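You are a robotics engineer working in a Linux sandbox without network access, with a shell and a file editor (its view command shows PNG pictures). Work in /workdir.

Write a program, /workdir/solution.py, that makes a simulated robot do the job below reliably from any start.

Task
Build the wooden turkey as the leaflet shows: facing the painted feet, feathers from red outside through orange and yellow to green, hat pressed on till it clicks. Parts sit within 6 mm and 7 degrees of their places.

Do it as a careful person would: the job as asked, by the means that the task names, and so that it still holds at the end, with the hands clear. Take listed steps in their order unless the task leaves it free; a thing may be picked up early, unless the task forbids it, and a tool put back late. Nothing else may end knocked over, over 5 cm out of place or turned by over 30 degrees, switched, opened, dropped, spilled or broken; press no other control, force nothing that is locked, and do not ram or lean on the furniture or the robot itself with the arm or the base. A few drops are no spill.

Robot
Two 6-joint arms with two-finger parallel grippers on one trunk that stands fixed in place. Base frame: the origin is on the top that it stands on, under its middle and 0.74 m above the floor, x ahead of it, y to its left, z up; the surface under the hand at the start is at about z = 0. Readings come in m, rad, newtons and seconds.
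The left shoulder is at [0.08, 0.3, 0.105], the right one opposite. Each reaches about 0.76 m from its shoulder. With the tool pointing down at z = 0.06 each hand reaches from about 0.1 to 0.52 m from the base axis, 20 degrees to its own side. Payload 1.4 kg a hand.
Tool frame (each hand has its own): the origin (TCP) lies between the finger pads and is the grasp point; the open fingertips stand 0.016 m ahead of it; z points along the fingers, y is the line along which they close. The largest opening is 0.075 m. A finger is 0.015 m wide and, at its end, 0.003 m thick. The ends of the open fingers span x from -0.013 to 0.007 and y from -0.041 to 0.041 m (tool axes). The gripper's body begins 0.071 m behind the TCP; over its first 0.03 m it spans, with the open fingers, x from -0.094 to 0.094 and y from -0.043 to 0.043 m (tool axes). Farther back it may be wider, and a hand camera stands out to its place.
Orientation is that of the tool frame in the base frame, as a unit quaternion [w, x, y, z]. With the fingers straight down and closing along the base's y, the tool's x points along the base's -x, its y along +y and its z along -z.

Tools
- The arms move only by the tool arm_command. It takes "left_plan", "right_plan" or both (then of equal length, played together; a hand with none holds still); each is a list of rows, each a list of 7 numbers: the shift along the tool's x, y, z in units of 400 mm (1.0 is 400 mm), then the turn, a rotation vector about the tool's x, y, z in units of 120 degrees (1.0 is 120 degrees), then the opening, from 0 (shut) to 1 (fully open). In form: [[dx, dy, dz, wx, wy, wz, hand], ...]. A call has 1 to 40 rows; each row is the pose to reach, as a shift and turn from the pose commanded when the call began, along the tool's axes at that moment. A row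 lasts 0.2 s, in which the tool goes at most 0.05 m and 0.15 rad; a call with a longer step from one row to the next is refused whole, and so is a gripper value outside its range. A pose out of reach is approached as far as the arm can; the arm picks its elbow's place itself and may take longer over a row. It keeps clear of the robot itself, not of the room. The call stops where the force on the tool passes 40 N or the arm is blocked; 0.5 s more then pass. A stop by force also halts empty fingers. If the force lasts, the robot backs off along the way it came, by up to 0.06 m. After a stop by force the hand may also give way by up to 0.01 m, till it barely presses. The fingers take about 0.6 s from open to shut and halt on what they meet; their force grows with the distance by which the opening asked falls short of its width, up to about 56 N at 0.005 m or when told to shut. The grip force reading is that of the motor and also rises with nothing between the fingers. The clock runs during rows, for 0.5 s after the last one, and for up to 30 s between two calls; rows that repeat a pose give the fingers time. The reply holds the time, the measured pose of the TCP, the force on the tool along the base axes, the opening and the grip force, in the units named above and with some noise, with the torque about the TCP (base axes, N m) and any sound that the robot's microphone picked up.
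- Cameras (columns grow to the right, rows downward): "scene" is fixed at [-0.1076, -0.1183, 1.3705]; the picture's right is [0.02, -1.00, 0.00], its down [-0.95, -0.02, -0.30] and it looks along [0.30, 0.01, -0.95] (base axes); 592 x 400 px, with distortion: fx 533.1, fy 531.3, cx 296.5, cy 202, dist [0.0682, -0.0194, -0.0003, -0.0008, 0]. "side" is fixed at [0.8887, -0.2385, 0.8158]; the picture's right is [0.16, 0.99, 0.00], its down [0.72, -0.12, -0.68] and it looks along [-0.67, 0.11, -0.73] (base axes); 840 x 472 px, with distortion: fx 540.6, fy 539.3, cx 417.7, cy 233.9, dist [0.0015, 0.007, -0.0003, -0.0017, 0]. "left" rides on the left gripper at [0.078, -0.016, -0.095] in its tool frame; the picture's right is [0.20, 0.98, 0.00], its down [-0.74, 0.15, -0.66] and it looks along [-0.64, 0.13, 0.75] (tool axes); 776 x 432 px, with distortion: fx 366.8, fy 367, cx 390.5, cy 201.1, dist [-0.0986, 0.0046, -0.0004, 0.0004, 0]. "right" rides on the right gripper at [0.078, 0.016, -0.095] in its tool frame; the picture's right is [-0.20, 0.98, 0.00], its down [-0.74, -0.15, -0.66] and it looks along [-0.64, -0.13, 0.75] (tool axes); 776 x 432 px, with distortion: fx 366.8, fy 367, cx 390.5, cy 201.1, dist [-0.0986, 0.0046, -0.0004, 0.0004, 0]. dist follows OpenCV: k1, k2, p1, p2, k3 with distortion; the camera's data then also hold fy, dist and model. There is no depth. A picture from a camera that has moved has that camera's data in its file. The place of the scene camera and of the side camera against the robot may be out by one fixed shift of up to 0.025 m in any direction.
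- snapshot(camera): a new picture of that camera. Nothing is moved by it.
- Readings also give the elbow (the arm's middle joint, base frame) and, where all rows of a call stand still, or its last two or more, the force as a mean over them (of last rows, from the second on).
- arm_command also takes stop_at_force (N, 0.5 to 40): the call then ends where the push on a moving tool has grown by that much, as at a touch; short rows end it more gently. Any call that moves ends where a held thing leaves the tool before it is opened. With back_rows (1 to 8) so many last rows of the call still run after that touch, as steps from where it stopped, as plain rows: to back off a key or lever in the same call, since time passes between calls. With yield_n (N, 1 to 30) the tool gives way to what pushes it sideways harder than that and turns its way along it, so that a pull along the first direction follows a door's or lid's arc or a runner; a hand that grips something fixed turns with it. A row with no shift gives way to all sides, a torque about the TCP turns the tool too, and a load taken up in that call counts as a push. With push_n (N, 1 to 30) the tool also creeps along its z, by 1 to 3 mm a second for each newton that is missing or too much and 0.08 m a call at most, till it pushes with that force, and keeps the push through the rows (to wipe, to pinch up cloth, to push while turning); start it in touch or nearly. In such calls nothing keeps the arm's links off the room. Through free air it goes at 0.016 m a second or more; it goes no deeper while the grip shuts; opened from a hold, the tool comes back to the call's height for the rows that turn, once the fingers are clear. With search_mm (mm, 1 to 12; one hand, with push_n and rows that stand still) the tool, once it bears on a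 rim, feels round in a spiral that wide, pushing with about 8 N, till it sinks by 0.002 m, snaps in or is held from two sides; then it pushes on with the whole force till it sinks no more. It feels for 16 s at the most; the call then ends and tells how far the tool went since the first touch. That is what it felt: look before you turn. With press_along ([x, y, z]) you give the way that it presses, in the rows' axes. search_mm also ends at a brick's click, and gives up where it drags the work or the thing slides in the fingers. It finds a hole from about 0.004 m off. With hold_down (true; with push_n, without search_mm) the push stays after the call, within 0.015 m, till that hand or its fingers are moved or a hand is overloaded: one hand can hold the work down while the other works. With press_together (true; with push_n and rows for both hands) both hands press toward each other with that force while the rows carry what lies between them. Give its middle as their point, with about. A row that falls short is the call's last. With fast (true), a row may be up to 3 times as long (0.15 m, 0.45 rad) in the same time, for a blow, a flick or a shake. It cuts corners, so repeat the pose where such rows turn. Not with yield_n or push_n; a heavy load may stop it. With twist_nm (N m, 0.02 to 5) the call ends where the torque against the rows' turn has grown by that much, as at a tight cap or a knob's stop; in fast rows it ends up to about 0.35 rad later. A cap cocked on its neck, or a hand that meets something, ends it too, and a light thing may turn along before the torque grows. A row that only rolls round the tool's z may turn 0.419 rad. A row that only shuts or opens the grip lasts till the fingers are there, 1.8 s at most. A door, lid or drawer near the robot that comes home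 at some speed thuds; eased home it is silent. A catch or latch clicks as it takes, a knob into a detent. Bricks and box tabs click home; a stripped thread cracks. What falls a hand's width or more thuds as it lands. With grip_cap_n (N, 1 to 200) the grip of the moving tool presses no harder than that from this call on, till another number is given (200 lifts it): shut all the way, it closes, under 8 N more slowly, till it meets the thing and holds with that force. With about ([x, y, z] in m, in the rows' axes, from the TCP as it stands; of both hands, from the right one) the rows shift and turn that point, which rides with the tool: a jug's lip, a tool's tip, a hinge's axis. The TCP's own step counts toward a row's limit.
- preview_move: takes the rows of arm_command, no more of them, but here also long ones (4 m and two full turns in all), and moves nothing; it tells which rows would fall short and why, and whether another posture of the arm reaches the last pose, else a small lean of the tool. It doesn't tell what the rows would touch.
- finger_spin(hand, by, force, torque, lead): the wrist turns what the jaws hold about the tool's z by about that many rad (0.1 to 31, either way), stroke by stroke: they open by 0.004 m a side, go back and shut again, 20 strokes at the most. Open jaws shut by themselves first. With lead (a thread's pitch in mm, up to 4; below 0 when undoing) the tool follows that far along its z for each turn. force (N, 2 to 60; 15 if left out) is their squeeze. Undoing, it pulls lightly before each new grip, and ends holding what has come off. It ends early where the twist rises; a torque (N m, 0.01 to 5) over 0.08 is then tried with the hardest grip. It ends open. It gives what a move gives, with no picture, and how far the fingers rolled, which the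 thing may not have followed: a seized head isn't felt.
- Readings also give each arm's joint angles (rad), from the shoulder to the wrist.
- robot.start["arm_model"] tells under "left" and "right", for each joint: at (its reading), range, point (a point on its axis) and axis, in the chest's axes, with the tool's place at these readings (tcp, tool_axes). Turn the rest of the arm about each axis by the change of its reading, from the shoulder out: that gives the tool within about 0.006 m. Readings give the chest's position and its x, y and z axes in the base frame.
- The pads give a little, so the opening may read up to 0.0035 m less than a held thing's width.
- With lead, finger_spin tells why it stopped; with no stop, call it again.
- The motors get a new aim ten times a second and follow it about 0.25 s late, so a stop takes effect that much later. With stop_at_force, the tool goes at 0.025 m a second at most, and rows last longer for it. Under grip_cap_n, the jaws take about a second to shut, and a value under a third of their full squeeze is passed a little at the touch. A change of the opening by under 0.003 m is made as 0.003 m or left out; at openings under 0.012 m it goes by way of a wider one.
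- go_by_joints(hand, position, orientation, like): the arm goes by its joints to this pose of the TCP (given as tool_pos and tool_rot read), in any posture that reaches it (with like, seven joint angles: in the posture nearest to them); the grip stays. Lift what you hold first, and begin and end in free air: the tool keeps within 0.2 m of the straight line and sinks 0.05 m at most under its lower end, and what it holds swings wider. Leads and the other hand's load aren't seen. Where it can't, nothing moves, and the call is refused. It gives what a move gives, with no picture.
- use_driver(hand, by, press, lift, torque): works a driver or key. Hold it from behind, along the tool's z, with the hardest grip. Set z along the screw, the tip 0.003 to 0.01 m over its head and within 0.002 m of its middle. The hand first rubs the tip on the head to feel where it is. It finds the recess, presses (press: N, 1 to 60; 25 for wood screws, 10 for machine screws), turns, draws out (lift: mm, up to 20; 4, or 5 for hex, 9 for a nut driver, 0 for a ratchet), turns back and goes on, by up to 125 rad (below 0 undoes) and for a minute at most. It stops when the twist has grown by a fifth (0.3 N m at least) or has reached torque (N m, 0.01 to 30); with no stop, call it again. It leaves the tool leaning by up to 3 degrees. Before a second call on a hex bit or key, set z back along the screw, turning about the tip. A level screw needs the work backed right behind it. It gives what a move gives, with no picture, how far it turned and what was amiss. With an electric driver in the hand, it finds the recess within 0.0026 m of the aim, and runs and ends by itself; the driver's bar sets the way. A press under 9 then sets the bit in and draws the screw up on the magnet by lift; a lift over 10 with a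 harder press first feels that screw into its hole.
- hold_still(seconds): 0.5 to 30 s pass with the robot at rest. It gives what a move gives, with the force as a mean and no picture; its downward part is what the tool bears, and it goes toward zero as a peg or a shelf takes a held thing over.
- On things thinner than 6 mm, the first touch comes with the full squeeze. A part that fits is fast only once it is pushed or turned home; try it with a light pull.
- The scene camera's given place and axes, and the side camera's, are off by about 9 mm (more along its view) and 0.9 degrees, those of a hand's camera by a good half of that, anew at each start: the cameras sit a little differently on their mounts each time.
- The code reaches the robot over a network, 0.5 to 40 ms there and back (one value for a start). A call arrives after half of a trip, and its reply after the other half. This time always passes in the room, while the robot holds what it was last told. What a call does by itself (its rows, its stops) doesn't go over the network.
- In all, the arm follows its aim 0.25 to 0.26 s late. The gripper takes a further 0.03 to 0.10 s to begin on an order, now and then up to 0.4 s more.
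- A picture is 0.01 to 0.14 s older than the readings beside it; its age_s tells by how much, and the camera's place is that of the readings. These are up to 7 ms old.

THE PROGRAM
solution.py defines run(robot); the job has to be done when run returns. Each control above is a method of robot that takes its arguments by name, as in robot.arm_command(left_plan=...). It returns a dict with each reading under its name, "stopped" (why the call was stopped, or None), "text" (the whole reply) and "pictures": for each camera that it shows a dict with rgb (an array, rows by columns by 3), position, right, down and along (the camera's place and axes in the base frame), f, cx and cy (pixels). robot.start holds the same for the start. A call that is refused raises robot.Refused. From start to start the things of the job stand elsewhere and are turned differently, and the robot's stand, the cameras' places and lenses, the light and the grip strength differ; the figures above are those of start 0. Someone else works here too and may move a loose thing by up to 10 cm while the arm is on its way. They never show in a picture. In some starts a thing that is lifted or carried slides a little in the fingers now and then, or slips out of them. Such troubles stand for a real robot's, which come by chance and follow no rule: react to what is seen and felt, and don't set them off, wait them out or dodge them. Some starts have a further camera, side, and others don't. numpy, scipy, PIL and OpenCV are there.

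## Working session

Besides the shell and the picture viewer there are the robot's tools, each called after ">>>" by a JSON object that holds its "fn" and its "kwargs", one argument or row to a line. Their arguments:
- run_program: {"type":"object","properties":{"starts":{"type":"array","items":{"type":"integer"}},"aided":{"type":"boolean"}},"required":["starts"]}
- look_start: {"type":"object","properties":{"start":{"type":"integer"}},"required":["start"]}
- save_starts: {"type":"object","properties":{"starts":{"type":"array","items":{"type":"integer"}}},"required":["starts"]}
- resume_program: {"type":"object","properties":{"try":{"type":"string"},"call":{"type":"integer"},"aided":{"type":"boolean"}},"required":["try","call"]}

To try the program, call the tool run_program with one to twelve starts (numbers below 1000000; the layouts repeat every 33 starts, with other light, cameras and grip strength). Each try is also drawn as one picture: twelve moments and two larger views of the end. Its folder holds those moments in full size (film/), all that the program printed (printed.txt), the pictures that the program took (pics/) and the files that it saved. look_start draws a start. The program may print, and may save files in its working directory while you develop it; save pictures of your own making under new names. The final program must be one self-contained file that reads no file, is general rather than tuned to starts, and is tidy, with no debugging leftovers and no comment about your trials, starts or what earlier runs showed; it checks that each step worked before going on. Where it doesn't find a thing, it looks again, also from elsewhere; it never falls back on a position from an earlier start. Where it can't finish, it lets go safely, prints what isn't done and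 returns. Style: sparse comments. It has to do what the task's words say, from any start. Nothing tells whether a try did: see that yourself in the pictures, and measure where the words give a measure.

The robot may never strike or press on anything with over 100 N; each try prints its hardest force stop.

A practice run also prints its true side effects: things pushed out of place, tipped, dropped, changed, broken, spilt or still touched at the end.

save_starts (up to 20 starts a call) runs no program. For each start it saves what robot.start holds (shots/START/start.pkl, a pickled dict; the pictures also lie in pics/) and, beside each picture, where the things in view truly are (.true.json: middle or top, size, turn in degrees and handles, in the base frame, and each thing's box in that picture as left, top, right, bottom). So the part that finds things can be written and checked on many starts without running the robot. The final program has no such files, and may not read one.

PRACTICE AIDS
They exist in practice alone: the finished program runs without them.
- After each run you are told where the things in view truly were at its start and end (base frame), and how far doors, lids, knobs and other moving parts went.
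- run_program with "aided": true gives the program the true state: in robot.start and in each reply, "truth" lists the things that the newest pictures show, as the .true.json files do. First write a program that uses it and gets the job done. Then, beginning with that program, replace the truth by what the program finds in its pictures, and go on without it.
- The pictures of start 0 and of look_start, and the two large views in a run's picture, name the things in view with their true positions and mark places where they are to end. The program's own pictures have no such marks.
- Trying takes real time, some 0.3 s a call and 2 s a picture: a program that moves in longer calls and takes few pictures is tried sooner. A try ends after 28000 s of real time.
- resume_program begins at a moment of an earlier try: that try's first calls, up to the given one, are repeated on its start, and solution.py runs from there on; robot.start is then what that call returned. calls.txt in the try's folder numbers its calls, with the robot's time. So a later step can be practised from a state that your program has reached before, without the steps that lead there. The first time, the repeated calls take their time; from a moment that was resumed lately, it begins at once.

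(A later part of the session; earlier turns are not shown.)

```bash
cd /workdir && cat src/d_vision.py
```

```text
from c_kit import *

# ---------------------------------------------------------------- pictures

# Per paint, against the table's grey: log(R/G) and log(G/B), the direction in which they vary, their spread
# along and across it, log brightness and its spread.
COLOURS = np.array([
    [0.00, 0.00, 60, 0.05, 0.03, -0.15, 0.40],
    [-0.04, -0.06, 55, 0.06, 0.035, -0.90, 0.28],
    [0.21, 0.11, 42, 0.07, 0.03, -0.50, 0.35],
    [0.15, 0.30, 62, 0.06, 0.03, -0.05, 0.38],
    [0.30, 0.24, 60, 0.09, 0.035, -0.55, 0.38],
    [0.32, 0.36, 68, 0.09, 0.035, -0.20, 0.38],
    [0.04, 0.09, 62, 0.07, 0.03, 0.10, 0.38],
    [0.82, 0.08, 8, 0.22, 0.09, -0.70, 0.45],
    [0.55, 0.64, 60, 0.15, 0.06, -0.45, 0.42],
    [0.19, 0.90, 85, 0.21, 0.06, -0.35, 0.42],
    [-0.20, 0.42, 115, 0.14, 0.10, -0.55, 0.42],
    [0.00, -0.02, 60, 0.05, 0.03, 0.35, 0.22]])
LIGHT = len(PAINTS)


def colour_table():
    u, v, light = np.meshgrid(np.linspace(-0.8, 1.8, 105), np.linspace(-0.6, 2.0, 105), np.linspace(-2, 1, 16), indexing="ij")
    odds = []
    for cu, cv, direction, along, across, level, shading in COLOURS:
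        d = math.cos(rad(direction)), math.sin(rad(direction))
        a, b = (u - cu) * d[0] + (v - cv) * d[1], (v - cv) * d[0] - (u - cu) * d[1]
        odds.append((1 + ((a / along) ** 2 + (b / across) ** 2 + ((light - level) / shading) ** 2) / 6) ** -4.5)
    odds = np.array(odds).reshape(len(COLOURS), -1)
    return (odds / (0.35 * odds.sum(0) + 0.65 * odds.max(0) + 0.002)).astype(np.float32)


COLOUR_TABLE = colour_table()


class View:
    """One picture, with its lens and maps of how well each pixel fits each paint."""

    def __init__(self, name, picture, balance):
        self.name = name
        self.rgb = picture["rgb"].astype(np.float32)
        self.height, self.width = self.rgb.shape[:2]
        self.f = np.array([picture["f"], picture.get("fy", picture["f"])])
        self.centre = np.array([picture["cx"], picture["cy"]])
        self.dist = np.asarray(picture.get("dist", np.zeros(5)), float)
        axes = np.column_stack([picture["right"], picture["down"], picture["along"]])
        self.given = pose(picture["position"], Rotation.from_matrix(axes).as_matrix())
        log = np.log(cv2.GaussianBlur(self.rgb, (0, 0), 0.7) + 10)
        u, v, light = log[..., 0] - log[..., 1], log[..., 1] - log[..., 2], log.mean(-1)
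        plain = ((np.hypot(u - 0.05, v - 0.05) < 0.17) & (light > 4.3))[::4, ::4]
        if plain.sum() > 200:
            balance += plain.mean() * np.array([np.median(m[::4, ::4][plain]) for m in (u, v, light)] + [1])
        u0, v0, light0 = balance[:3] / balance[3]
        cells = [np.clip(np.rint((m - low) / size), 0, top).astype(np.int32)
                 for m, low, size, top in ((u, u0 - 0.8, 0.025, 104), (v, v0 - 0.6, 0.025, 104), (light, light0 - 2, 0.2, 15))]
        self.cell = (cells[0] * 105 + cells[1]) * 16 + cells[2]
        self.light = light
        self.cache = {}

    def layer(self, index, blur=0):
        if (index, blur) not in self.cache:
            if blur:
                self.cache[index, blur] = cv2.GaussianBlur(self.layer(index), (0, 0), blur)
            else:
                self.cache[index, blur] = self.light * 2.5 if index == LIGHT else COLOUR_TABLE[index][self.cell]
        return self.cache[index, blur]

    def bend(self, xy):
        k1, k2, p1, p2, k3 = self.dist
        x, y = xy[..., 0], xy[..., 1]
        r2 = np.minimum(x * x + y * y, 2.5)
        g = 1 + r2 * (k1 + r2 * (k2 + r2 * k3))
        return np.stack([x * g + 2 * p1 * x * y + p2 * (r2 + 2 * x * x), y * g + 2 * p2 * x * y + p1 * (r2 + 2 * y * y)], -1)

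    def pixel(self, points):
        return self.bend(points[..., :2] / np.maximum(points[..., 2:], 1e-3)) * self.f + self.centre

    def ray(self, pixels):
        goal = (np.asarray(pixels, float) - self.centre) / self.f
        xy = goal.copy()
        for _ in range(14):
            xy += goal - self.bend(xy)
        return np.concatenate([xy, np.ones(xy.shape[:-1] + (1,))], -1)

    def inside(self, pixels, border=3):
        return ((pixels >= border) & (pixels <= [self.width - 1 - border, self.height - 1 - border])).all(-1)

    @staticmethod
    def read(image, pixels):
        flat = pixels.reshape(len(pixels), -1, 2).astype(np.float32)
        out = cv2.remap(image, flat, None, cv2.INTER_LINEAR, borderMode=cv2.BORDER_REPLICATE)
        return out.reshape(pixels.shape[:-1] + image.shape[2:])


def cast(rays, scene):
    """For rays from the camera (z = 1): depth and paint of the first solid hit. scene lists (shape, pose in the camera)."""
    depth, paint = np.full(len(rays), np.inf), np.full(len(rays), -1)
    dirs = unit(rays)
    for shape, T in scene:
        for solid in shape.solids:
            c = T[:3, :3] @ solid.middle + T[:3, 3]
            near = np.flatnonzero(c @ c - np.maximum(dirs @ c, 0) ** 2 < solid.radius ** 2)
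            if not len(near):
                continue
            normals = solid.normals @ T[:3, :3].T
            slope = rays[near] @ normals.T
            t = (normals @ T[:3, 3] - solid.offsets) / np.where(np.abs(slope) < 1e-9, 1e-9, slope)
            enter = np.where(slope < 0, t, -np.inf).max(1)
            hit = (enter < np.where(slope >= 0, t, np.inf).min(1)) & (enter > 0) & (enter < depth[near])
            depth[near[hit]], paint[near[hit]] = enter[hit], solid.paint
    return depth, paint


class Outline:
    """The edge samples of one shape that a view should show."""

    def __init__(self, view, shape, T, others):
        self.view, self.made = view, T
        eye = inv(T)[:3, 3]
        sight = unit(eye - shape.points)
        front1, front2 = (shape.n1 * sight).sum(1), (shape.n2 * sight).sum(1)
        rim = (front1 > 0) != (front2 > 0)
        P = apply(T, shape.points)
        px = view.pixel(P)
        along = view.pixel(P + shape.tangent @ T[:3, :3].T) - px
        keep = rim | ((front1 > 0) & (shape.kind == SHARP)) | ((front1 > 0.2) & (shape.kind == MARK))
        keep &= (P[:, 2] > 0.02) & view.inside(px)
        length = np.linalg.norm(along, axis=1)
        keep &= shape.rank * np.clip(length[keep].sum() / 250, 2.0, 5.0) < length
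        i = np.flatnonzero(keep)
        if not len(i):
            self.index, self.weight = i, np.zeros(0)
            return
        P, px, rim, kind = P[i], px[i], rim[i], shape.kind[i]
        normal = unit(along[i][:, ::-1] * [1, -1])
        w1, w2 = (((view.pixel(P + w[i] @ T[:3, :3].T) - px) * normal).sum(1) for w in (shape.w1, shape.w2))
        normal *= np.where(np.where(front1[i] > front2[i], w1, w2) > 0, -1, 1)[:, None]
        wide = np.minimum(np.abs(w1), np.abs(w2))
        keep = rim | (wide > np.where(kind == MARK, 2.0, 3.5))
        slack = 0.0015 + 4 * P[:, 2] / view.f[0]
        depth, behind = cast(np.concatenate([view.ray(px + 2.5 * normal), P / P[:, 2:]]), others + [(shape, T)])
        (outer, own), inner = depth.reshape(2, -1), cast(view.ray(px - 2.5 * normal), others)[0]
        keep &= (own > P[:, 2] - 0.0006) & (outer > P[:, 2] - 2 * slack) & (inner > P[:, 2] - 3 * slack)
        same = behind[:len(i)] == shape.paint[i]
        keep &= ~(same & (kind != MARK) & (np.abs(outer - P[:, 2]) < slack) & (rim | (wide < 5)))
        i = i[keep]
        self.index, self.points, self.tangent = i, shape.points[i], unit(shape.tangent[i])
        self.normal, self.marks = normal[keep], kind[keep] == MARK
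        self.vague = (kind != MARK)[keep] & (same | ~rim)[keep]
        self.layer = np.where(self.vague | self.marks, LIGHT, shape.paint[i])
        self.sign = np.where(self.marks, shape.tone[i], 1)
        self.weight = np.where(self.vague, 0.3, 1.0)

    def __len__(self):
        return len(self.index)

    def pixels(self, T):
        return self.view.pixel(apply(T, self.points))

    def contrast(self, pixels, reach, blur=0, rows=slice(None)):
        """How much each sample's two sides differ as they should, for pixels of shape (samples, ..., 2)."""
        out = np.zeros(pixels.shape[:-1], np.float32)
        layers, lift = self.layer[rows], (-1,) + (1,) * (pixels.ndim - 2)
        offset = (self.normal[rows] * reach).reshape(lift + (2,))
        for layer in np.unique(layers):
            k = layers == layer
            image = self.view.layer(layer, blur)
            out[k] = self.view.read(image, pixels[k] - offset[k]) - self.view.read(image, pixels[k] + offset[k])
        out = np.where(self.vague[rows].reshape(lift), np.abs(out), out * self.sign[rows].reshape(lift))
        return np.clip(out, -0.5, 1) * self.view.inside(pixels, 1)

    def measure(self, T, blur):
        """Find each sample's edge along its normal. Keeps the rays of what was found, and a weight for each."""
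        view = self.view
        reach = int(2 * blur + 3)
        steps = np.arange(-reach, reach + 0.1, 0.5)
        px = self.pixels(T)
        line = px[:, None] + steps[:, None] * self.normal[:, None]
        side = (self.normal[:, ::-1] * [1, -1])[:, None]
        rgb = sum(view.read(view.rgb, line + s * side) for s in (-2, -1, 0, 1, 2)) / 5
        rgb = cv2.blur(rgb, (2, 1), anchor=(0, 0))
        slope = rgb[:, 2:-1] - rgb[:, :-3]
        mean = cv2.blur(rgb, (13, 1))[:, 1:-2]
        shade = (slope * unit(mean)).sum(-1)
        strength = np.sqrt(np.maximum(3 * (slope ** 2).sum(-1) - 2.5 * shade ** 2, 0))
        steps, line = steps[1:-2] + 0.25, line[:, 1:-2] + 0.25 * self.normal[:, None]
        peak = np.zeros(strength.shape, bool)
        peak[:, 1:-1] = (strength[:, 1:-1] >= strength[:, :-2]) & (strength[:, 1:-1] > strength[:, 2:])
        crisp = np.minimum(strength / (0.1 * mean.mean(-1) + 3), 1.5)
        contrast = self.contrast(line, 1.8)
        quality = peak * crisp * np.clip(0.25 + 1.5 * contrast, 0, 1)
        best = np.clip((quality * np.exp(-0.5 * (steps / blur) ** 2)).argmax(1), 1, len(steps) - 2)
        k = np.arange(len(best))
        a, b, c = (strength[k, best + d] for d in (-1, 0, 1))
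        shift = steps[best] + 0.5 * np.clip((a - c) / (2 * (a - 2 * b + c) - 1e-6), -0.5, 0.5)
        self.found = view.ray(px + shift[:, None] * self.normal)
        self.quality = np.clip((quality[k, best] - 0.1) * 2, 0, 1) * view.inside(px)
        self.painted = contrast[k, best] > 0.05

    def residuals(self, T):
        """Distances in pixels from the found edges, and their derivatives by a step of T in the shape's own axes."""
        P, R = apply(T, self.points), T[:3, :3]
        plane = np.cross(P, self.tangent @ R.T)
        plane /= np.linalg.norm(plane[:, :2], axis=1, keepdims=True) + 1e-12
        plane *= np.sign((plane[:, :2] * self.normal).sum(1))[:, None] * self.view.f[0]
        pull = plane @ R / P[:, 2:]
        return (plane * self.found).sum(1), np.hstack([pull, np.cross(self.points, pull)])

    def normal_equations(self, T, blur):
        """Information and pull for a step of T; a swelling of the whole outline is allowed for."""
        r, J = self.residuals(T)
        w = self.quality * self.weight / (1 + (r / (0.6 * blur)) ** 2) ** 2
        w *= 1 / 0.5 ** 2 / (1 + w.sum() / 50)
        J = np.column_stack([J, ~self.vague])
        H, b = J.T @ (J * w[:, None]), J.T @ (w * r)
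        share = H[:6, 6] / (H[6, 6] + 1 / 0.25 ** 2)
        return H[:6, :6] - np.outer(share, H[6, :6]), b[:6] - share * b[6]

    def motion(self, T):
        """Derivatives of the samples' pixels by a step of T, shape (samples, 2, 6)."""
        base = self.pixels(T)
        return np.stack([(self.pixels(T @ step(d)) - base) / 1e-5 for d in np.eye(6) * 1e-5], -1)

    def support(self, T):
        """The shares of the samples that lie on an edge, and on one with the right paint."""
        self.measure(T, 1.2)
        self.hits = (np.abs(self.residuals(T)[0]) < 1.2) & (self.quality > 0.2)
        return [float(hits @ self.weight / self.weight.sum()) for hits in (self.hits, self.hits & self.painted)]


def search(outline, T, modes, rng):
    """The normal vector z for which the outline at T @ step(modes @ z) fits the picture best, and how far it may stray in pixels."""
    rows = np.flatnonzero(rng.random(len(outline)) < 220 / len(outline))
    base, flow = outline.pixels(T)[rows], outline.motion(T)[rows] @ modes
    across = (flow * outline.normal[rows][:, :, None]).sum(1)
    _, sizes, axes = np.linalg.svd(across / math.sqrt(len(rows)), full_matrices=False)
    count = int((sizes > 0.6).sum())
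    if count == 0:
        return np.zeros(6), sizes[0]
    sizes, axes = sizes[:count], axes[:count]
    flow = (flow @ axes.T).astype(np.float32)
    weight = outline.weight[rows] / outline.weight[rows].sum()
    crowd = rng.normal(size=(600 if sizes[0] > 3 else 200, count)) * 1.3
    crowd[0] = 0
    for reach in (12, 8, 5, 3.5, 2.5, 1.8, 1.8):
        if reach > max(2.0, sizes[0]):
            continue
        pixels = base[:, None] + np.swapaxes(flow @ crowd.T.astype(np.float32), 1, 2)
        score = weight @ outline.contrast(pixels, reach, round(reach / 2) if reach > 2 else 0, rows) - 0.005 * (crowd ** 2).sum(1)
        best, size = crowd[np.argsort(-score)[:24]], len(crowd) * 2 // 3 if len(crowd) > 450 else len(crowd) - 24
        jitter = np.minimum(0.6 * reach / sizes, 0.7) * rng.uniform(0.2, 1.2, (size, 1))
        crowd = np.concatenate([best, best[rng.integers(0, 24, size) ** 2 // 24] + rng.normal(size=(size, count)) * jitter])
    return crowd[0] @ axes, sizes[0]


class Fit:
    """Where a shape shows in a view, near the pose T (in the camera) with covariance S."""

    def __init__(self, view, shape, T, S, others, rng):
        self.support = self.painted = self.size = self.stray = 0.0
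        modes, guess = root(S), T
        outline = Outline(view, shape, T, others)
        if outline.weight.sum() < 10:
            return
        z, self.stray = search(outline, T, modes, rng)
        for blur in (2.0, 1.3, 1.0):
            T = guess @ step(modes @ z)
            if np.abs(outline.pixels(T) - outline.pixels(outline.made)).max() > 2.5:
                outline = Outline(view, shape, T, others)
                if outline.weight.sum() < 10:
                    return
            outline.measure(T, blur)
            for _ in range(3):
                self.information, pull = outline.normal_equations(guess @ step(modes @ z), blur)
                z = z + np.linalg.solve(np.eye(6) + modes.T @ self.information @ modes, modes.T @ pull - z)
        self.pose = guess @ step(modes @ z)
        self.pull = outline.normal_equations(self.pose, 1.0)[1]
        self.outline, self.surprise = outline, float(z @ z)
        self.size, (self.support, self.painted) = outline.weight.sum(), outline.support(self.pose)

    def good(self, least=0.58):
        stray = min(self.stray, 20)
        return (self.support > max(least, 0.55 + 0.01 * stray) and self.painted > 0.25 + 0.015 * stray
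                and self.support * self.size > 10 + 2.5 * stray)
```

```bash
cd /workdir && cat src/e_world.py src/f_find.py
```

```text
from d_vision import *

# ---------------------------------------------------------------- what is believed of the world

STATES = 220
FLEX = np.array([0, 2, 2, 8, 8, 8]) / 1000
DRIFT = np.array([2, 1.5, 1.5, 3, 3, 4]) / 1000
BACKLASH = 0.003


class Belief:
    """A Kalman filter over the errors of the arms, the cameras and the things."""

    def __init__(self):
        self.P, self.parts, self.used = np.zeros((STATES, STATES)), [], 0

    def allot(self, owner, cov):
        slot = slice(self.used, self.used + len(cov))
        self.used, self.P[slot, slot] = slot.stop, cov
        self.parts.append(owner)
        return slot

    def relative(self, base, node):
        """The pose of node in base, and the step in its own axes per change of the state."""
        T = node.pose()
        return inv(base.pose()) @ T, adjoint(inv(T)) @ (node.slope() - base.slope())

    def doubt(self, base, node):
        J = self.relative(base, node)[1]
        return J @ self.P @ J.T

    def update(self, base, node, measured, H, pull=0):
        """Take in that node stands at the measured pose in base, with information H."""
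        total = np.zeros(STATES)
        for _ in range(3):
            T, J = self.relative(base, node)
            PJ = self.P @ J.T
            gain = PJ @ np.linalg.inv(np.eye(6) + H @ J @ PJ)
            change = gain @ (H @ (unstep(inv(T) @ measured) + J @ total) + pull) - total
            for part in self.parts:
                part.correct(change[part.slot])
            total += change
            if np.abs(change).max() < 0.004:
                break
        self.P -= gain @ H @ PJ.T
        self.P = (self.P + self.P.T) / 2


class Node:
    """A pose that is known up to a small step, relative to a parent."""

    def __init__(self, belief, parent, local, cov):
        self.belief, self.parent, self.local = belief, parent, local
        self.slot = belief.allot(self, cov)

    def pose(self):
        return self.local if self.parent is None else self.parent.pose() @ self.local

    def slope(self):
        J = np.zeros((6, STATES)) if self.parent is None else self.parent.slope()
        J[:, self.slot] = adjoint(self.pose())
        return J

    def correct(self, change):
        self.local = self.local @ step(change)

    def loosen(self, cov):
        self.belief.P[self.slot, self.slot] += cov

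    def reset(self, parent, local, cov):
        self.parent, self.local = parent, local
        self.belief.P[self.slot] = self.belief.P[:, self.slot] = 0
        self.loosen(cov)

    def rebase(self, parent, relabel=np.eye(4)):
        """Hang the node on another parent where it is, perhaps with its axes turned by a symmetry."""
        T, J = self.belief.relative(parent, self)
        F = np.eye(STATES)
        F[self.slot] = adjoint(inv(relabel)) @ J
        self.belief.P = F @ self.belief.P @ F.T
        self.parent, self.local = parent, T @ relabel


class Arm:
    """An arm's tool frame, from its readings and what is learnt of their errors."""

    def __init__(self, belief, hand):
        self.hand, self.belief = hand, belief
        self.foot = Node(belief, None, pose(FOOT[hand]), spread(12, 0.9))
        self.errors = np.concatenate([np.zeros(6), FLEX, np.zeros(6)])
        self.slot = belief.allot(self, np.diag(np.concatenate([[0.025] * 3, [0.045] * 3, 0.5 * FLEX, DRIFT]) ** 2))
        self.q, self.slack, self.torques = None, np.zeros(6), np.zeros(6)
        self.width, self.held, self.cached = OPENING, None, None

    def base(self):
        return self.foot.local @ pose(-FOOT[self.hand])

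    def read(self, tool):
        q = inverse(self.hand, tool)[0]
        moved = q - (q if self.q is None else self.q)
        self.q, self.cached = q, None
        self.torques = gravity_torques(link_frames(self.hand, q), self.held.kind.mass if self.held else 0)
        self.slack = self.slack_after(moved, self.torques)
        keep = np.exp(-np.abs(moved) / 0.15 - np.abs(moved).max() / 0.5)
        drift, P = np.arange(self.slot.stop - 6, self.slot.stop), self.belief.P
        self.errors[12:] *= keep
        P[drift] *= keep[:, None]
        P[:, drift] *= keep
        P[drift, drift] += (1 - keep ** 2) * DRIFT ** 2

    def slack_after(self, moved, torques):
        return np.where(np.abs(torques) > 0.05, np.sign(torques) * BACKLASH, np.clip(self.slack - moved, -BACKLASH, BACKLASH))

    def bend(self, torques):
        return self.errors[:6] + self.errors[6:12] * torques + self.errors[12:]

    def angles(self):
        """The joints' true angles."""
        return self.q + self.bend(self.torques) + self.slack

    def frames(self, angles=None):
        if angles is not None:
            return self.base() @ link_frames(self.hand, angles)
        if self.cached is None:
            self.cached = self.frames(self.angles())
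        return self.cached

    def pose(self):
        return self.frames()[6]

    def slope(self):
        J, twists = self.foot.slope(), joint_twists(self.frames())
        J[:, self.slot] = np.hstack([twists, twists * self.torques, twists])
        return J

    def correct(self, change):
        self.errors += change
        self.cached = None

    def loosen(self):
        drift = np.arange(self.slot.stop - 6, self.slot.stop)
        self.belief.P[drift, drift] += (1.5 * DRIFT) ** 2

    def solve(self, T):
        """True joint angles for tool poses, and their room to the ends of both the joints and their readings."""
        q, room = inverse(self.hand, inv(self.base()) @ T)
        reading = q - self.errors[:6]
        return q, np.minimum(room, np.minimum(reading - Q_LOW, Q_HIGH - reading).min(-1))

    def shapes(self, angles=None):
        return arm_shapes(self.hand, self.frames(angles), self.width)


class Thing(Node):
    def __init__(self, belief, name):
        super().__init__(belief, None, np.eye(4), spread(0, 0))
        self.name, self.kind, self.shape = name, KINDS[name], KINDS[name].shape
        self.found, self.misses = False, 0

    def chain(self):
        """The thing and those that it stands in."""
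        return [self] + (self.parent.chain() if isinstance(self.parent, Thing) else [])

    def known(self):
        return all(t.found for t in self.chain())

    def middle(self):
        return apply(self.pose(), self.shape.middle)

    def level_spread(self, T, mm, degrees, rise=0.3, tilt=None):
        """Covariance of a slide and a turn on a level top, for the thing at T."""
        tilt = (self.kind.wobble if self.kind.grasps else 0.1) if tilt is None else tilt
        A = adjoint(inv(T) @ pose(apply(T, self.shape.middle)))
        return A @ spread(np.array([mm, mm, rise]), np.array([tilt, tilt, degrees])) @ A.T

    def play(self):
        """Covariance of the part's pose in a socket."""
        lean = np.array([1.0, 0.5, 0.4] if self.kind.mass > 0.1 else [2.0, 2.5, 2.5])
        A = adjoint(pose(-Z * self.kind.tenon / 2))
        return A @ spread(0.3, lean) @ A.T

    def leeway(self):
        """How far the thing may have been nudged or have slid unnoticed."""
        if self.parent is None:
            return self.level_spread(self.pose(), 8, 6)
        if isinstance(self.parent, Arm):
            A = adjoint(inv(self.local))
            return A @ spread(np.array([4, 0.3, 4]), np.array([0.7, 8, 0.7])) @ A.T
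        return 2 * self.play() + spread(np.array([0, 0, 1.5]), 0)


class World:
    def __init__(self, start):
        self.rng = np.random.default_rng(0)
        self.belief = belief = Belief()
        self.ground = Node(belief, None, np.eye(4), spread(0, 0))
        self.arms = {hand: Arm(belief, hand) for hand in HANDS}
        self.things = [Thing(belief, name) for name in
                       ("stand", "rack", "quiver", "leaflet", "tail", "body", "wing", "wing", "head", "hat", "green") + FEATHERS[:3] * 2]
        self.cameras, self.mounts, self.balance = {}, {}, {}
        self.take_readings(start)
        for name, picture in start["pictures"].items():
            self.balance[name] = np.array([0.05, 0.05, 4.8, 1]) * 0.1
            view = View(name, picture, self.balance[name])
            if name not in HANDS:
                self.cameras[name] = Node(belief, None, view.given, spread(np.array([12, 12, 16]), 0.9))
                continue
            model = start["arm_model"][name]
            tool = frame(np.add(model["tcp"], start["chest position"]), *np.array(model["tool_axes"])[[2, 1]])
            self.mounts[name] = inv(tool) @ view.given
            self.cameras[name] = Node(belief, self.arms[name], self.mounts[name], spread(np.array([3.5, 3.5, 5]), 0.4))
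            self.see_fingers(view)

    def named(self, name):
        return [t for t in self.things if t.name == name]

    def take_readings(self, reply):
        for hand, arm in self.arms.items():
            R = Rotation.from_quat(np.roll(reply[hand + "_tool_rot"], -1)).as_matrix()
            arm.read(pose(reply[hand + "_tool_pos"], R))
            arm.width = reply[hand + "_gripper_width"]

    def view_of(self, name, picture):
        view = View(name, picture, self.balance[name])
        if name in HANDS:
            self.arms[name].read(view.given @ inv(self.mounts[name]))
        return view

    def known(self):
        return [t for t in self.things if t.known()]

    def scene(self, name, without=None, C=None):
        """All that is known to be there, as shapes with poses in a camera."""
        C = inv(self.cameras[name].pose() if C is None else C)
        shapes = [(t.shape, t.pose()) for t in self.known() if t is not without] + [(POLE, np.eye(4))]
        for hand, arm in self.arms.items():
            shapes += [(s, T) for s, T in arm.shapes() if hand != name or s is not CAMERA[hand]] + [(FOOT_SHAPE, arm.foot.local)]
        return [(s, C @ T) for s, T in shapes]

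    def see_fingers(self, view):
        """The open fingers' outlines tell how the camera sits on the hand."""
        arm, camera = self.arms[view.name], self.cameras[view.name]
        shape = open_fingers(round(arm.width, 3))
        T, J = self.belief.relative(camera, arm)
        fit = Fit(view, shape, T, J @ self.belief.P @ J.T, [(PALM, T)], self.rng)
        if fit.good(0.4):
            self.take_in(camera, arm, fit, spread(0.5, 0.2))

    def take_in(self, camera, node, fit, floor):
        soften = np.linalg.inv(np.eye(6) + fit.information @ floor)
        self.belief.update(camera, node, fit.pose, soften @ fit.information, soften @ fit.pull)

    def fit(self, view, thing):
        T, J = self.belief.relative(self.cameras[view.name], thing)
        return Fit(view, thing.shape, T, J @ self.belief.P @ J.T + spread(0.15, 0.1), self.scene(view.name, thing), self.rng)

    def accept(self, view, thing, fit):
        self.take_in(self.cameras[view.name], thing, fit, spread(0.12, 0.12))
        thing.misses = 0
        return True

    def track_closely(self, view, thing):
        fit = self.fit(view, thing)
        return fit.good(0.78) and fit.surprise < 16 and self.accept(view, thing, fit)

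    def track_widely(self, view, thing, seen):
        """Look for a thing where it should be and around there. True: seen, False: missed, None: cannot tell."""
        fit, saved = self.fit(view, thing), self.belief.P.copy()
        for loose in thing.chain():
            if seen.get(loose):
                break
            loose.loosen(loose.leeway())
        second = self.fit(view, thing)
        better = second.support > fit.support + 0.1 and second.support * second.size > 1.08 * fit.support * fit.size
        if second.good(0.65) and (better or fit.good() and fit.surprise > 25):
            return self.accept(view, thing, second)
        self.belief.P = saved
        if fit.good():
            return self.accept(view, thing, fit)
        if fit.size > 35 and max(fit.support, second.support - 0.15) < 0.45:
            thing.misses += 1
            return False
        return None

    def observe(self, view, only=None):
        """Track the things in view, those first that show most."""
        C = inv(self.cameras[view.name].pose())
        sizes = {t: Outline(view, t.shape, C @ t.pose(), self.scene(view.name, t)).weight.sum()
                 for t in self.known() if (t.name != "leaflet" if only is None else t in only)}
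        things = sorted((t for t in sizes if sizes[t] >= 10), key=lambda t: -sizes[t])
        seen = {t: self.track_closely(view, t) for t in things}
        standing = [t for t in things if not isinstance(t.parent, Arm)]
        if view.name in HANDS and standing and not any(seen[t] for t in standing):
            self.arms[view.name].loosen()
        for thing in things:
            seen[thing] = seen[thing] or self.track_widely(view, thing, seen)
        return {t: seen.get(t) for t in self.things}
from e_world import *

# ---------------------------------------------------------------- finding things anywhere

AREA = ((-0.1, 0.85), (-0.9, 0.9))


class Finder:
    """Looks in one view for things whose place is not known."""

    def __init__(self, world, view):
        self.world, self.view = world, view
        self.camera = world.cameras[view.name]

    def hidden(self, paint):
        """Mask of the pixels that show the robot, or known things of this paint."""
        view = self.view
        grid = np.stack(np.meshgrid(np.arange(1, view.width, 4), np.arange(1, view.height, 4)), -1)
        seen = cast(view.ray(grid.reshape(-1, 2)), self.world.scene(view.name))[1].reshape(grid.shape[:2])
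        robot = np.isin(seen, [PAINTS.index("grey"), PAINTS.index("black")]).astype(np.uint8)
        mask = (seen == paint) | (cv2.dilate(robot, np.ones((3, 3), np.uint8)) > 0)
        return np.kron(mask, np.ones((4, 4), bool))[:view.height, :view.width]

    def on_tops(self, kind):
        """Poses at rest on the table where the picture has a patch of the kind's colour and shape."""
        view, C = self.view, self.camera.pose()
        cell = max(0.002, kind.shape.radius / 28)
        evidence = np.where(self.hidden(kind.paint), 0, view.layer(kind.paint) - 0.3).astype(np.float32)
        out = []
        for rest in kind.rests:
            level = apply(rest, kind.shape.middle)[2]
            origin = np.array([AREA[0][0], AREA[1][0]])
            xy = np.stack(np.meshgrid(np.arange(*AREA[0], cell), np.arange(*AREA[1], cell)), -1).astype(np.float32)
            P = apply(inv(C), np.dstack([xy, np.full(xy.shape[:2], level)]))
            px = view.pixel(P).astype(np.float32)
            top = cv2.remap(evidence, px, None, cv2.INTER_LINEAR) * (P[..., 2] > 0.05) * (np.abs(P[..., :2]).max(-1) < 1.3 * P[..., 2])
            soft = cv2.GaussianBlur(np.maximum(top, 0), (0, 0), 0.3 * kind.shape.radius / cell)
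            size = int(kind.shape.radius / cell)
            peaks = np.argwhere((soft == cv2.dilate(soft, np.ones((size, size), np.uint8))) & (soft > 0.03))
            pad = 3 * size
            top = np.pad(top.astype(np.float32), pad)
            for row, col in peaks[np.argsort(-soft[tuple(peaks.T)])[:5]]:
                spot = origin + np.array([col, row]) * cell
                for yaw in np.arange(0, 2 * math.pi / self.symmetry(kind, rest), rad(12)):
                    T = pose([*spot, 0], rot(Z * yaw)) @ rest
                    if kind is KINDS["leaflet"] and T[:2, 1] @ unit(spot) < 0.3:
                        continue
                    stamp = self.stamp(kind.shape, T, level, spot, cell, 2 * size)
                    scores = cv2.matchTemplate(top[row:row + 2 * pad + 1, col:col + 2 * pad + 1], stamp, cv2.TM_CCORR)
                    _, score, _, where = cv2.minMaxLoc(scores)
                    out.append((score, shifted(T, [*((np.array(where) - size) * cell), 0]), None))
        return out

    @staticmethod
    def symmetry(kind, rest):
        return len(kind.turns) if rest[2, 2] > 0.99 else 1

    def stamp(self, shape, T, level, spot, cell, half):
        """The shape's shadow from the camera on a level plane: weights that reward it filled and its surround empty."""
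        eye, mask = self.camera.pose()[:3, 3], np.zeros((2 * half + 1,) * 2, np.uint8)
        for solid in shape.solids:
            if solid.paint == shape.solids[0].paint:
                P = apply(T, solid.corners) - eye
                flat = (eye + P * ((level - eye[2]) / np.minimum(P[:, 2:], -0.01)))[:, :2]
                cv2.fillConvexPoly(mask, cv2.convexHull(np.rint(((flat - spot) / cell + half) * 8).astype(np.int32)), 1, shift=3)
        ring = cv2.dilate(mask, np.ones((7, 7), np.uint8)) - mask
        return (mask / max(mask.sum(), 1) - 0.7 * ring / max(ring.sum(), 1)).astype(np.float32)

    def in_holders(self, thing):
        """Poses in the holders' free sockets, by how well the picture's colour fits there."""
        out, C = [], inv(self.camera.pose())
        scene = self.world.scene(self.view.name)
        for holder in self.world.known():
            for name, socket in HOLDS.get(holder.name, ()):
                for T in (holder.pose() @ t @ socket for t in holder.kind.turns):
                    if name != ("feather" if thing.name in FEATHERS else thing.name) or self.taken(thing, T, holder):
                        continue
                    P = apply(C @ T, (thing.shape.probes[thing.shape.probes[:, 2] > 0.005] - thing.shape.middle) * 0.8 + thing.shape.middle)
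                    px = self.view.pixel(P)
                    shown = (P[:, 2] > 0.03) & self.view.inside(px)
                    shown[shown] = cast(P[shown] / P[shown, 2:], scene)[0] > P[shown, 2]
                    if shown.mean() > 0.4:
                        out.append((self.view.read(self.view.layer(thing.kind.paint), px[shown]).mean() - 0.1, T, holder))
        return out

    def taken(self, thing, T, holder=None):
        """Would the thing at T cut into another one?"""
        points = apply(T, np.vstack([thing.shape.middle, (thing.shape.corners + thing.shape.middle) / 2]))
        return any(t.shape.distance(apply(inv(t.pose()), points)).min() < -0.001 for t in self.world.known() if t is not holder)

    def guesses(self, thing):
        """The likeliest poses, each with a score and the holder that it stands in."""
        out = []
        for score, T, holder in sorted(self.in_holders(thing) + self.on_tops(thing.kind), key=lambda g: -g[0]):
            if score < 0.15 or len(out) == 5:
                break
            if not self.taken(thing, T, holder) and not any(d < 0.02 and a < 0.45 for d, a in (gap(T, g[1]) for g in out)):
                out.append((score, T, holder))
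        return out

    def find(self, thing, least=0.65):
        """Search the view for a thing. Where it is not found, what was believed of it stays."""
        world, best = self.world, None
        before, saved = thing.pose(), (thing.found, thing.parent, thing.local, world.belief.P.copy())

        def put(T, holder, mm, degrees):
            if holder:
                thing.reset(holder, inv(holder.pose()) @ T, thing.play())
            else:
                T = min((T @ t for t in thing.kind.turns), key=lambda U: gap(U, before)[1])
                thing.reset(None, T, thing.level_spread(T, mm, degrees))

        thing.found = False
        guesses = self.guesses(thing)
        thing.found = True
        for score, T, holder in guesses:
            put(T, holder, 4 + 40 * thing.shape.radius, 7)
            fit = world.fit(self.view, thing)
            merit = (fit.support + fit.painted + score) / 2 + (0.1 if holder else 0)
            if fit.good(least) and fit.painted > least - 0.15 and (best is None or merit > best[0]):
                best = merit, fit, T, holder
        if best is None:
            thing.found, thing.parent, thing.local, world.belief.P = saved
            return False
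        put(*best[2:], 60, 20)
        world.take_in(self.camera, thing, best[1], spread(0.3, 0.3))
        thing.misses = 0
        return True

    def find_missing(self):
        absent = set()
        for thing in self.world.things:
            if not thing.found and thing.name not in absent and not self.find(thing):
                absent.add(thing.name)
```

```bash
cd /workdir && cat src/g_space.py src/h_plan.py
```

```text
from f_find import *

# ---------------------------------------------------------------- free space and paths

SLAB = lump(box((-2000, 2000), (-2000, 2000), (-500, 0)))
SLACKS = (0, 0, 0.001, 0.001, 0.003, 0.003, 0.005, 0.006, 0.008, 0.01, 0.01)
FAR = 0.03
PARKED = np.array([0, -0.75, 1.85, 1.2, 0, 0])


def clearance(movers, obstacles, cap=FAR):
    """Least distance, up to cap, for each of n moments. Both lists hold (shape, pose, slack); movers have n poses."""
    out = np.full(len(movers[0][1]), cap)
    to_local = inv(np.array([np.broadcast_to(T, movers[0][1].shape) for _, T, _ in obstacles])
                   if any(T.ndim == 3 for _, T, _ in obstacles) else np.array([T[None] for _, T, _ in obstacles]))
    middles, halves, slacks = (np.array(c)[:, None] for c in zip(*[(s.middle, s.half, k) for s, _, k in obstacles]))
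    for shape, T, slack in movers:
        centre = T[:, :3, :3] @ shape.middle + T[:, :3, 3]
        local = (to_local[..., :3, :3] @ centre[..., None])[..., 0] + to_local[..., :3, 3]
        apart = np.linalg.norm(np.maximum(np.abs(local - middles) - halves, 0), axis=-1) - shape.radius - slack - slacks
        for m in np.flatnonzero((apart < out).any(1)):
            n = np.flatnonzero((apart[m] < out) & (out > -0.004))
            if len(n):
                M = (to_local[m, n] if to_local.shape[1] > 1 else to_local[m]) @ T[n]
                points = shape.probes @ np.swapaxes(M[:, :3, :3], 1, 2) + M[:, None, :3, 3]
                both = slack + slacks[m, 0]
                out[n] = np.minimum(out[n], obstacles[m][0].distance(points, cap + both).min(1) - both)
    return out


def slackened(shapes, extra=0.0):
    return [(s, T, k + extra) for (s, T), k in zip(shapes, SLACKS)]


class Space:
    """Where one arm is free to be. The other arm counts where it stands, unless alone is set."""

    def __init__(self, world, hand, alone=False, ignore=()):
        self.world, self.arm = world, world.arms[hand]
        self.other = other = world.arms[HANDS[hand == "left"]]
        self.things = [t for t in world.known() if t is not self.arm.held and t not in ignore and not (alone and t is other.held)]
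        edges = np.concatenate([apply(t.pose(), t.shape.corners)[:, 1] for t in world.known() if t.parent is None] + [[0.39, -0.8]])
        self.fixed = [(SLAB, np.eye(4), 0), (POLE, np.eye(4), 0.012), (FOOT_SHAPE, other.foot.local, 0.005),
                      (SLAB, frame([0, edges.max() + 0.07, 0], -Y, Z), 0), (SLAB, frame([0, edges.min() - 0.1, 0], Y, Z), 0),
                      (SLAB, frame([-0.25, 0, 0], X, Z), 0)]
        if not alone:
            self.fixed += slackened(other.shapes(), 0.002)

    def obstacles(self, without=()):
        return self.fixed + [(t.shape, t.pose(), 0.012 if t.name == "leaflet" else 0) for t in self.things if t not in without]

    def of_arm(self, Q, width, cap=FAR, extra=()):
        """Clearance of the arm at true joint angles Q from the room and from itself."""
        frames = self.arm.frames(Q)
        shapes = slackened(arm_shapes(self.arm.hand, frames, width))
        out = clearance(shapes, self.obstacles() + list(extra), cap)
        own = [(LINK_SHAPES[1], frames[:, 1], -0.004), (FOOT_SHAPE, self.arm.foot.local, 0)]
        out = np.minimum(out, clearance(shapes[:8] + shapes[10:], own, cap) + 0.003)
        out = np.minimum(out, clearance(shapes[7:8], [(LINK_SHAPES[2], frames[:, 2], -0.015)], cap) + 0.003)
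        ahead = (frames[:, 4, :2, 3] - self.arm.foot.local[:2, 3]) * np.column_stack([np.cos(Q[:, 0]), np.sin(Q[:, 0])])
        return np.where(ahead.sum(1) > 0.05, out, -1)

    def of_load(self, Q, shape, local, cap=FAR):
        frames = self.arm.frames(Q)
        own = [(LINK_SHAPES[i], frames[:, i], 0) for i in (1, 2)] + [(FOOT_SHAPE, self.arm.foot.local, 0)]
        load = [(shape, frames[:, 6] @ local, 0)]
        return np.minimum(clearance(load, self.obstacles(), cap), clearance(load, own, cap))

    def at(self, Q, cap=FAR):
        out, held = self.of_arm(Q, self.arm.width, cap), self.arm.held
        return out if held is None else np.minimum(out, self.of_load(Q, held.shape, held.local, cap))

    def path(self, goal, margin=0.02):
        """Corners of a free path in joint space from where the arm is, or None."""
        start, rng = self.arm.angles(), self.world.rng
        ends = np.array([start, goal])
        at_ends = np.minimum(self.at(ends), margin) - 0.0015
        offsets = self.arm.errors[:6]
        low, high = Q_LOW + np.maximum(offsets, 0) + 0.06, Q_HIGH + np.minimum(offsets, 0) - 0.06

        def reach(a, b):
            """The share of the way from a to b that is free."""
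            Q = between(a, b)
            needed = np.minimum((at_ends + 0.12 * sweep(Q[:, None] - ends)).min(1), margin)
            for part in np.array_split(np.arange(len(Q)), len(Q) // 25 + 1):
                blocked = self.at(Q[part], margin + 0.001) < needed[part]
                if blocked.any():
                    return max(part[blocked.argmax()] - 2, 0) / len(Q)
            return 1.0

        def shorten(corners):
            out = corners[:1]
            while len(corners) > 1:
                k = next(k for k in range(len(corners) - 1, 0, -1) if k == 1 or reach(corners[0], corners[k]) == 1)
                corners = corners[k:]
                out.append(corners[0])
            return out

        if reach(start, goal) == 1:
            return [start, goal]
        trees = [[[start]], [[goal]]]
        for attempt in range(260):
            grown, met = trees[attempt % 2], trees[1 - attempt % 2]
            aim = self.escape(grown[0][0], attempt // 2, low, high)
            if aim is None:
                mix = rng.uniform(0, 1, 6)
                aim = np.clip(mix * start + (1 - mix) * goal + rng.normal(size=6) * (0.3 + attempt / 250) - 0.3 * np.eye(6)[1], low, high)
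            branch = grown[0] if attempt < 8 else min(grown, key=lambda b: sweep(b[-1] - aim))
            share = reach(branch[-1], aim)
            if share * sweep(aim - branch[-1]) < 0.02:
                continue
            branch = branch + [branch[-1] + share * (aim - branch[-1])]
            grown.append(branch)
            for other in sorted(met, key=lambda b: sweep(b[-1] - branch[-1]))[:2]:
                if reach(branch[-1], other[-1]) == 1:
                    corners = branch + other[::-1]
                    return shorten(corners if attempt % 2 == 0 else corners[::-1])
        return None

    def escape(self, q, attempt, low, high):
        """Likely first moves out of a tight place."""
        if attempt in (0, 3):
            return np.clip(q - np.eye(6)[1] * (0.5 + 0.1 * attempt), low, high)
        if attempt in (1, 2):
            T = self.arm.frames(q)[6]
            out, room = self.arm.solve(shifted(T, 0.08 * (Z if attempt == 1 else -T[:3, 2])))
            return np.clip(out, low, high) if room > -0.3 else None
        return None


def sweep(change):
    """About how far parts of the arm move for a change of the joint angles."""
    return np.linalg.norm(change * [0.5, 0.5, 0.45, 0.3, 0.25, 0.16], axis=-1)


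def between(a, b, spacing=0.014):
    return np.linspace(a, b, int(sweep(b - a) / spacing) + 2)
from g_space import *

# ---------------------------------------------------------------- choosing grasps

STANDOFF = 0.055
HOVER = 0.014
HANDOVER_COST = 1.6


def squeeze_cost(room, clear):
    """Cost of little room to the joints' ends and little clearance; infinite where there is too little."""
    cost = (np.maximum(0.3 - room, 0) / 0.2) ** 2 + (np.maximum(0.008 - clear, 0) / 0.005) ** 2
    return np.where((room > 0.03) & (clear > 0.0012), cost, np.inf)


class Hold:
    """One way for a hand to hold a part at a site: the tool stands at site @ turn @ grasp."""

    def __init__(self, hand, grasp, turn, cost, opening=OPENING, back=None):
        self.hand, self.grasp, self.turn, self.cost, self.opening, self.back = hand, grasp, turn, cost, opening, back

    def tool(self, site):
        return site @ self.turn @ self.grasp.pose


class Site:
    """A pose where a part stands or is to stand, and the straight way out of it."""

    def __init__(self, thing, T, socket, seating=False):
        self.thing, self.pose, self.seating = thing, T, seating
        self.axis = T[:3, 2] if socket else Z
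        self.rise = (thing.kind.tenon if socket else 0.015) + HOVER


def holds(world, site, hand, grasps, grace=0.0):
    """The ways in which the hand can reach a site with these grasps, take or leave the part and go, cheapest first."""
    thing, arm = site.thing, world.arms[hand]
    space = Space(world, hand, alone=True, ignore=[thing])
    pairs = [(g, t) for g in grasps for t in thing.kind.turns]
    tools = np.array([site.pose @ t @ g.pose for g, t in pairs])
    stages = [arm.solve(shifted(tools, site.axis * site.rise * s)) for s in (0, 0.5, 1)]
    room = np.min([r for _, r in stages], 0) + 20 * grace
    out = []
    for width in {g.width for g in grasps}:
        k = np.array([i for i, (g, _) in enumerate(pairs) if g.width == width and room[i] > 0.03], int)
        clear = np.full(len(k), 0.012)
        for Q, _ in stages:
            if len(k):
                clear = np.minimum(clear, space.of_arm(Q[k], width, 0.012) + grace)
                k, clear = k[clear > 0.0012], clear[clear > 0.0012]
        best = [None] * len(k)
        for gape in (0.03, 0.016, 0.008):
            opening = min(width + gape, OPENING)
            for way, length in ((0, STANDOFF), (1, STANDOFF), (0, 0.6 * STANDOFF), (6, STANDOFF), (1, 0.6 * STANDOFF)):
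                j = np.array([j for j, b in enumerate(best) if b is None or b.cost > pairs[k[j]][0].cost
                              + squeeze_cost(room[k[j]], clear[j]) + 1.0], int)
                if not len(j):
                    continue
                T = tools[k[j]]
                back = unit(-T[:, :3, 2] + way * 1.5 * site.axis) * length
                solved = [arm.solve(shifted(T, back * s)) for s in (0, 0.3, 0.6, 1)]
                free = space.of_arm(np.concatenate([q for q, _ in solved]), opening, 0.012, [(thing.shape, site.pose, -0.002)])
                free = free.reshape(4, -1).min(0) + grace
                costs = squeeze_cost(np.minimum(room[k[j]], solved[-1][1] + 0.03 + 20 * grace), np.minimum(clear[j], free))
                costs += 0.1 * min(way, 2) + 10 * (STANDOFF - length) + 8 * (0.03 - gape)
                for i, cost, b in zip(j, costs, back):
                    grasp, turn_ = pairs[k[i]]
                    if np.isfinite(cost) and (best[i] is None or cost + grasp.cost < best[i].cost):
                        best[i] = Hold(hand, grasp, turn_, cost + grasp.cost, opening, b)
        out += [b for b in best if b]
    for hold in out:
        slant = 1 + hold.tool(site.pose)[:3, 2] @ site.axis
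        hold.cost += slant * (0.9 if site.seating else 0.3)
    return sorted(out, key=lambda h: h.cost)


class Meeting:
    """A pose of the part at which one hand passes it to the other."""

    def __init__(self, site, giver, taker):
        self.site, self.giver, self.taker = site, giver, taker


def with_standoff(hand, T, width, gape):
    """The gripper's shapes shut and open on its way to the poses T."""
    backed = np.concatenate([T @ pose(-Z * d) for d in (0, 0.02, 0.04)])
    return [slackened(hand_shapes(hand, backed, w)) for w in (width, min(width + gape, OPENING))]


def apart(giver, takers):
    """Clearance between a holding gripper and others that come to the same part, when they come and when it leaves."""
    hand, width = takers[0].hand, takers[0].grasp.width
    T = np.array([t.turn @ t.grasp.pose for t in takers])
    shut = slackened(hand_shapes(giver.hand, giver.grasp.pose, giver.grasp.width))
    out = clearance(with_standoff(hand, T, width, 0.024)[1], shut, 0.012).reshape(3, -1).min(0)
    k = np.flatnonzero(out > 0.002)
    if len(k):
        local = inv(T[k]) @ giver.grasp.pose
        still = slackened(hand_shapes(hand, np.eye(4), width))
        for shapes in with_standoff(giver.hand, local, giver.grasp.width, 0.016):
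            out[k] = np.minimum(out[k], clearance(shapes, still, 0.012).reshape(3, -1).min(0))
    return out


def meeting(world, thing, giver, taker):
    """A pose of the part that both hands reach well, or None."""
    count, rng = 2500, world.rng
    sites = np.tile(np.eye(4), (count, 1, 1))
    sites[:, :3, :3] = Rotation.random(count, rng).as_matrix()
    sites[:, :3, 3] = rng.uniform([0.2, -0.14, 0.2], [0.46, 0.14, 0.42], (count, 3))
    k, room, angles = np.arange(count), np.full(count, 0.45), {}
    for hold in (giver, taker):
        for back in (0, STANDOFF):
            q, r = world.arms[hold.hand].solve(hold.tool(sites[k]) @ pose(-Z * back))
            angles[hold.hand, back] = np.zeros((count, 6))
            angles[hold.hand, back][k], room[k] = q, np.minimum(room[k], r)
            k = k[room[k] > 0.1]
    k = k[np.argsort(-room[k] + 0.3 * sites[k, 2, 3])[:14]]
    if not len(k):
        return None
    clear = np.full(len(k), 0.025)
    for hold, other in ((giver, taker), (taker, giver)):
        space = Space(world, hold.hand, alone=True, ignore=[thing])
        standing = slackened(space.other.shapes(angles[other.hand, 0][k]))
        for back in (0, STANDOFF):
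            Q = angles[hold.hand, back][k]
            clear = np.minimum(clear, space.of_arm(Q, hold.grasp.width + 0.024, 0.025))
            clear = np.minimum(clear, clearance(slackened(space.arm.shapes(Q))[8:], standing, 0.025))
        clear = np.minimum(clear, clearance([(thing.shape, sites[k], 0)], space.obstacles() + standing[8:], 0.025))
    best = np.argmax(np.minimum(clear, 0.02) * 20 + room[k] - 9 * (clear < 0.01))
    return Meeting(sites[k[best]], giver, taker) if clear[best] >= 0.01 else None


class Router:
    """Finds the chain of grasps that takes a part to its goal."""

    def __init__(self, world, thing, goal):
        self.world, self.thing = world, thing
        self.grasps = thing.kind.grasps
        self.ends = {hand: {} for hand in HANDS}
        self.goal = goal
        for hand in HANDS:
            for hold in holds(world, goal, hand, self.grasps):
                self.ends[hand].setdefault(hold.grasp, hold)

    def takers(self, giver, costs):
        """Holds of the other hand, among the grasps in costs, that can take the part over; cheapest first."""
        hand = HANDS[giver.hand == "left"]
        options = [Hold(hand, g, t, c) for g, c in costs.items() for t in self.thing.kind.turns[:2]
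                   if (t @ g.pose)[:3, 2] @ giver.grasp.pose[:3, 2] < 0.5]
        out = []
        for width in {h.grasp.width for h in options}:
            group = [h for h in options if h.grasp.width == width]
            for hold, clear in zip(group, apart(giver, group)):
                hold.cost += float(squeeze_cost(1, clear - 0.002)) + HANDOVER_COST
                hold.opening = min(width + 0.024, OPENING)
                out.append(hold)
        return sorted((h for h in out if np.isfinite(h.cost)), key=lambda h: h.cost)

    def pass_once(self, giver, limit=np.inf):
        """Cost and meeting for a hand-over after which the part can be set in."""
        giver = Hold(giver.hand, giver.grasp, np.eye(4), 0)
        ends = self.ends[HANDS[giver.hand == "left"]]
        for taker in self.takers(giver, {g: h.cost for g, h in ends.items() if h.cost + HANDOVER_COST < limit})[:6]:
            found = taker.cost < limit and meeting(self.world, self.thing, giver, taker)
            if found:
                return taker.cost, found
        return np.inf, None

    def pass_twice(self, giver):
        giver = Hold(giver.hand, giver.grasp, np.eye(4), 0)
        takers = self.takers(giver, {g: g.cost for g in self.grasps}) if self.ends[giver.hand] else []
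        for i in np.argsort([t.cost + self.world.rng.uniform(0, 1) for t in takers])[:25]:
            cost, _ = self.pass_once(takers[i])
            found = np.isfinite(cost) and meeting(self.world, self.thing, giver, takers[i])
            if found:
                return takers[i].cost + cost, found
        return np.inf, None

    def first_hold(self, site):
        """The best hold to pick the part up with, and the cost of the whole chain."""
        starts = {}
        for hold in sorted((h for hand in HANDS for h in holds(self.world, site, hand, self.grasps)), key=lambda h: h.cost):
            starts.setdefault((hold.hand, hold.grasp), hold)
        starts = list(starts.values())
        direct = [(h.cost + self.ends[h.hand][h.grasp].cost - h.grasp.cost, h) for h in starts if h.grasp in self.ends[h.hand]]
        best, choice = min(direct, key=lambda d: d[0], default=(np.inf, None))
        for hand in HANDS:
            options = [h for h in starts if h.hand == hand]
            for hold in options[:4] + options[4::max(1, len(options) // 6)]:
                if hold.cost + HANDOVER_COST + 0.3 < best:
                    cost = hold.cost + self.pass_once(hold, best - hold.cost - 0.3)[0]
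                    best, choice = (cost, hold) if cost < best else (best, choice)
        for hold in starts[:4] + starts[4::8] if choice is None else ():
            cost = hold.cost + self.pass_twice(hold)[0]
            if np.isfinite(cost):
                return hold, cost
        return choice, best


class Step:
    """One step of the leaflet: a kind of part goes into a socket of another."""

    def __init__(self, name, owner, socket):
        self.name, self.owner, self.socket, self.part, self.failures = name, owner, socket, None, 0

    def pose(self):
        return self.owner.pose() @ self.socket

    def done(self):
        return self.part is not None and self.part.found and self.part.parent is self.owner


def build_steps(world):
    stand, tail, body, head = (world.named(n)[0] for n in ("stand", "tail", "body", "head"))
    steps = [("tail", stand, TAIL_SLOT), ("body", stand, BODY_SLOT)] + [("wing", body, s) for s in WING_SOCKETS]
    steps += [("head", body, NECK_SOCKET), ("hat", head, HAT_SEAT)]
    steps += [(FEATHERS[3 - abs(k)], tail, FAN_SOCKETS[k]) for k in (-3, 3, -2, 2, -1, 1, 0)]
    return [Step(*s) for s in steps]
```

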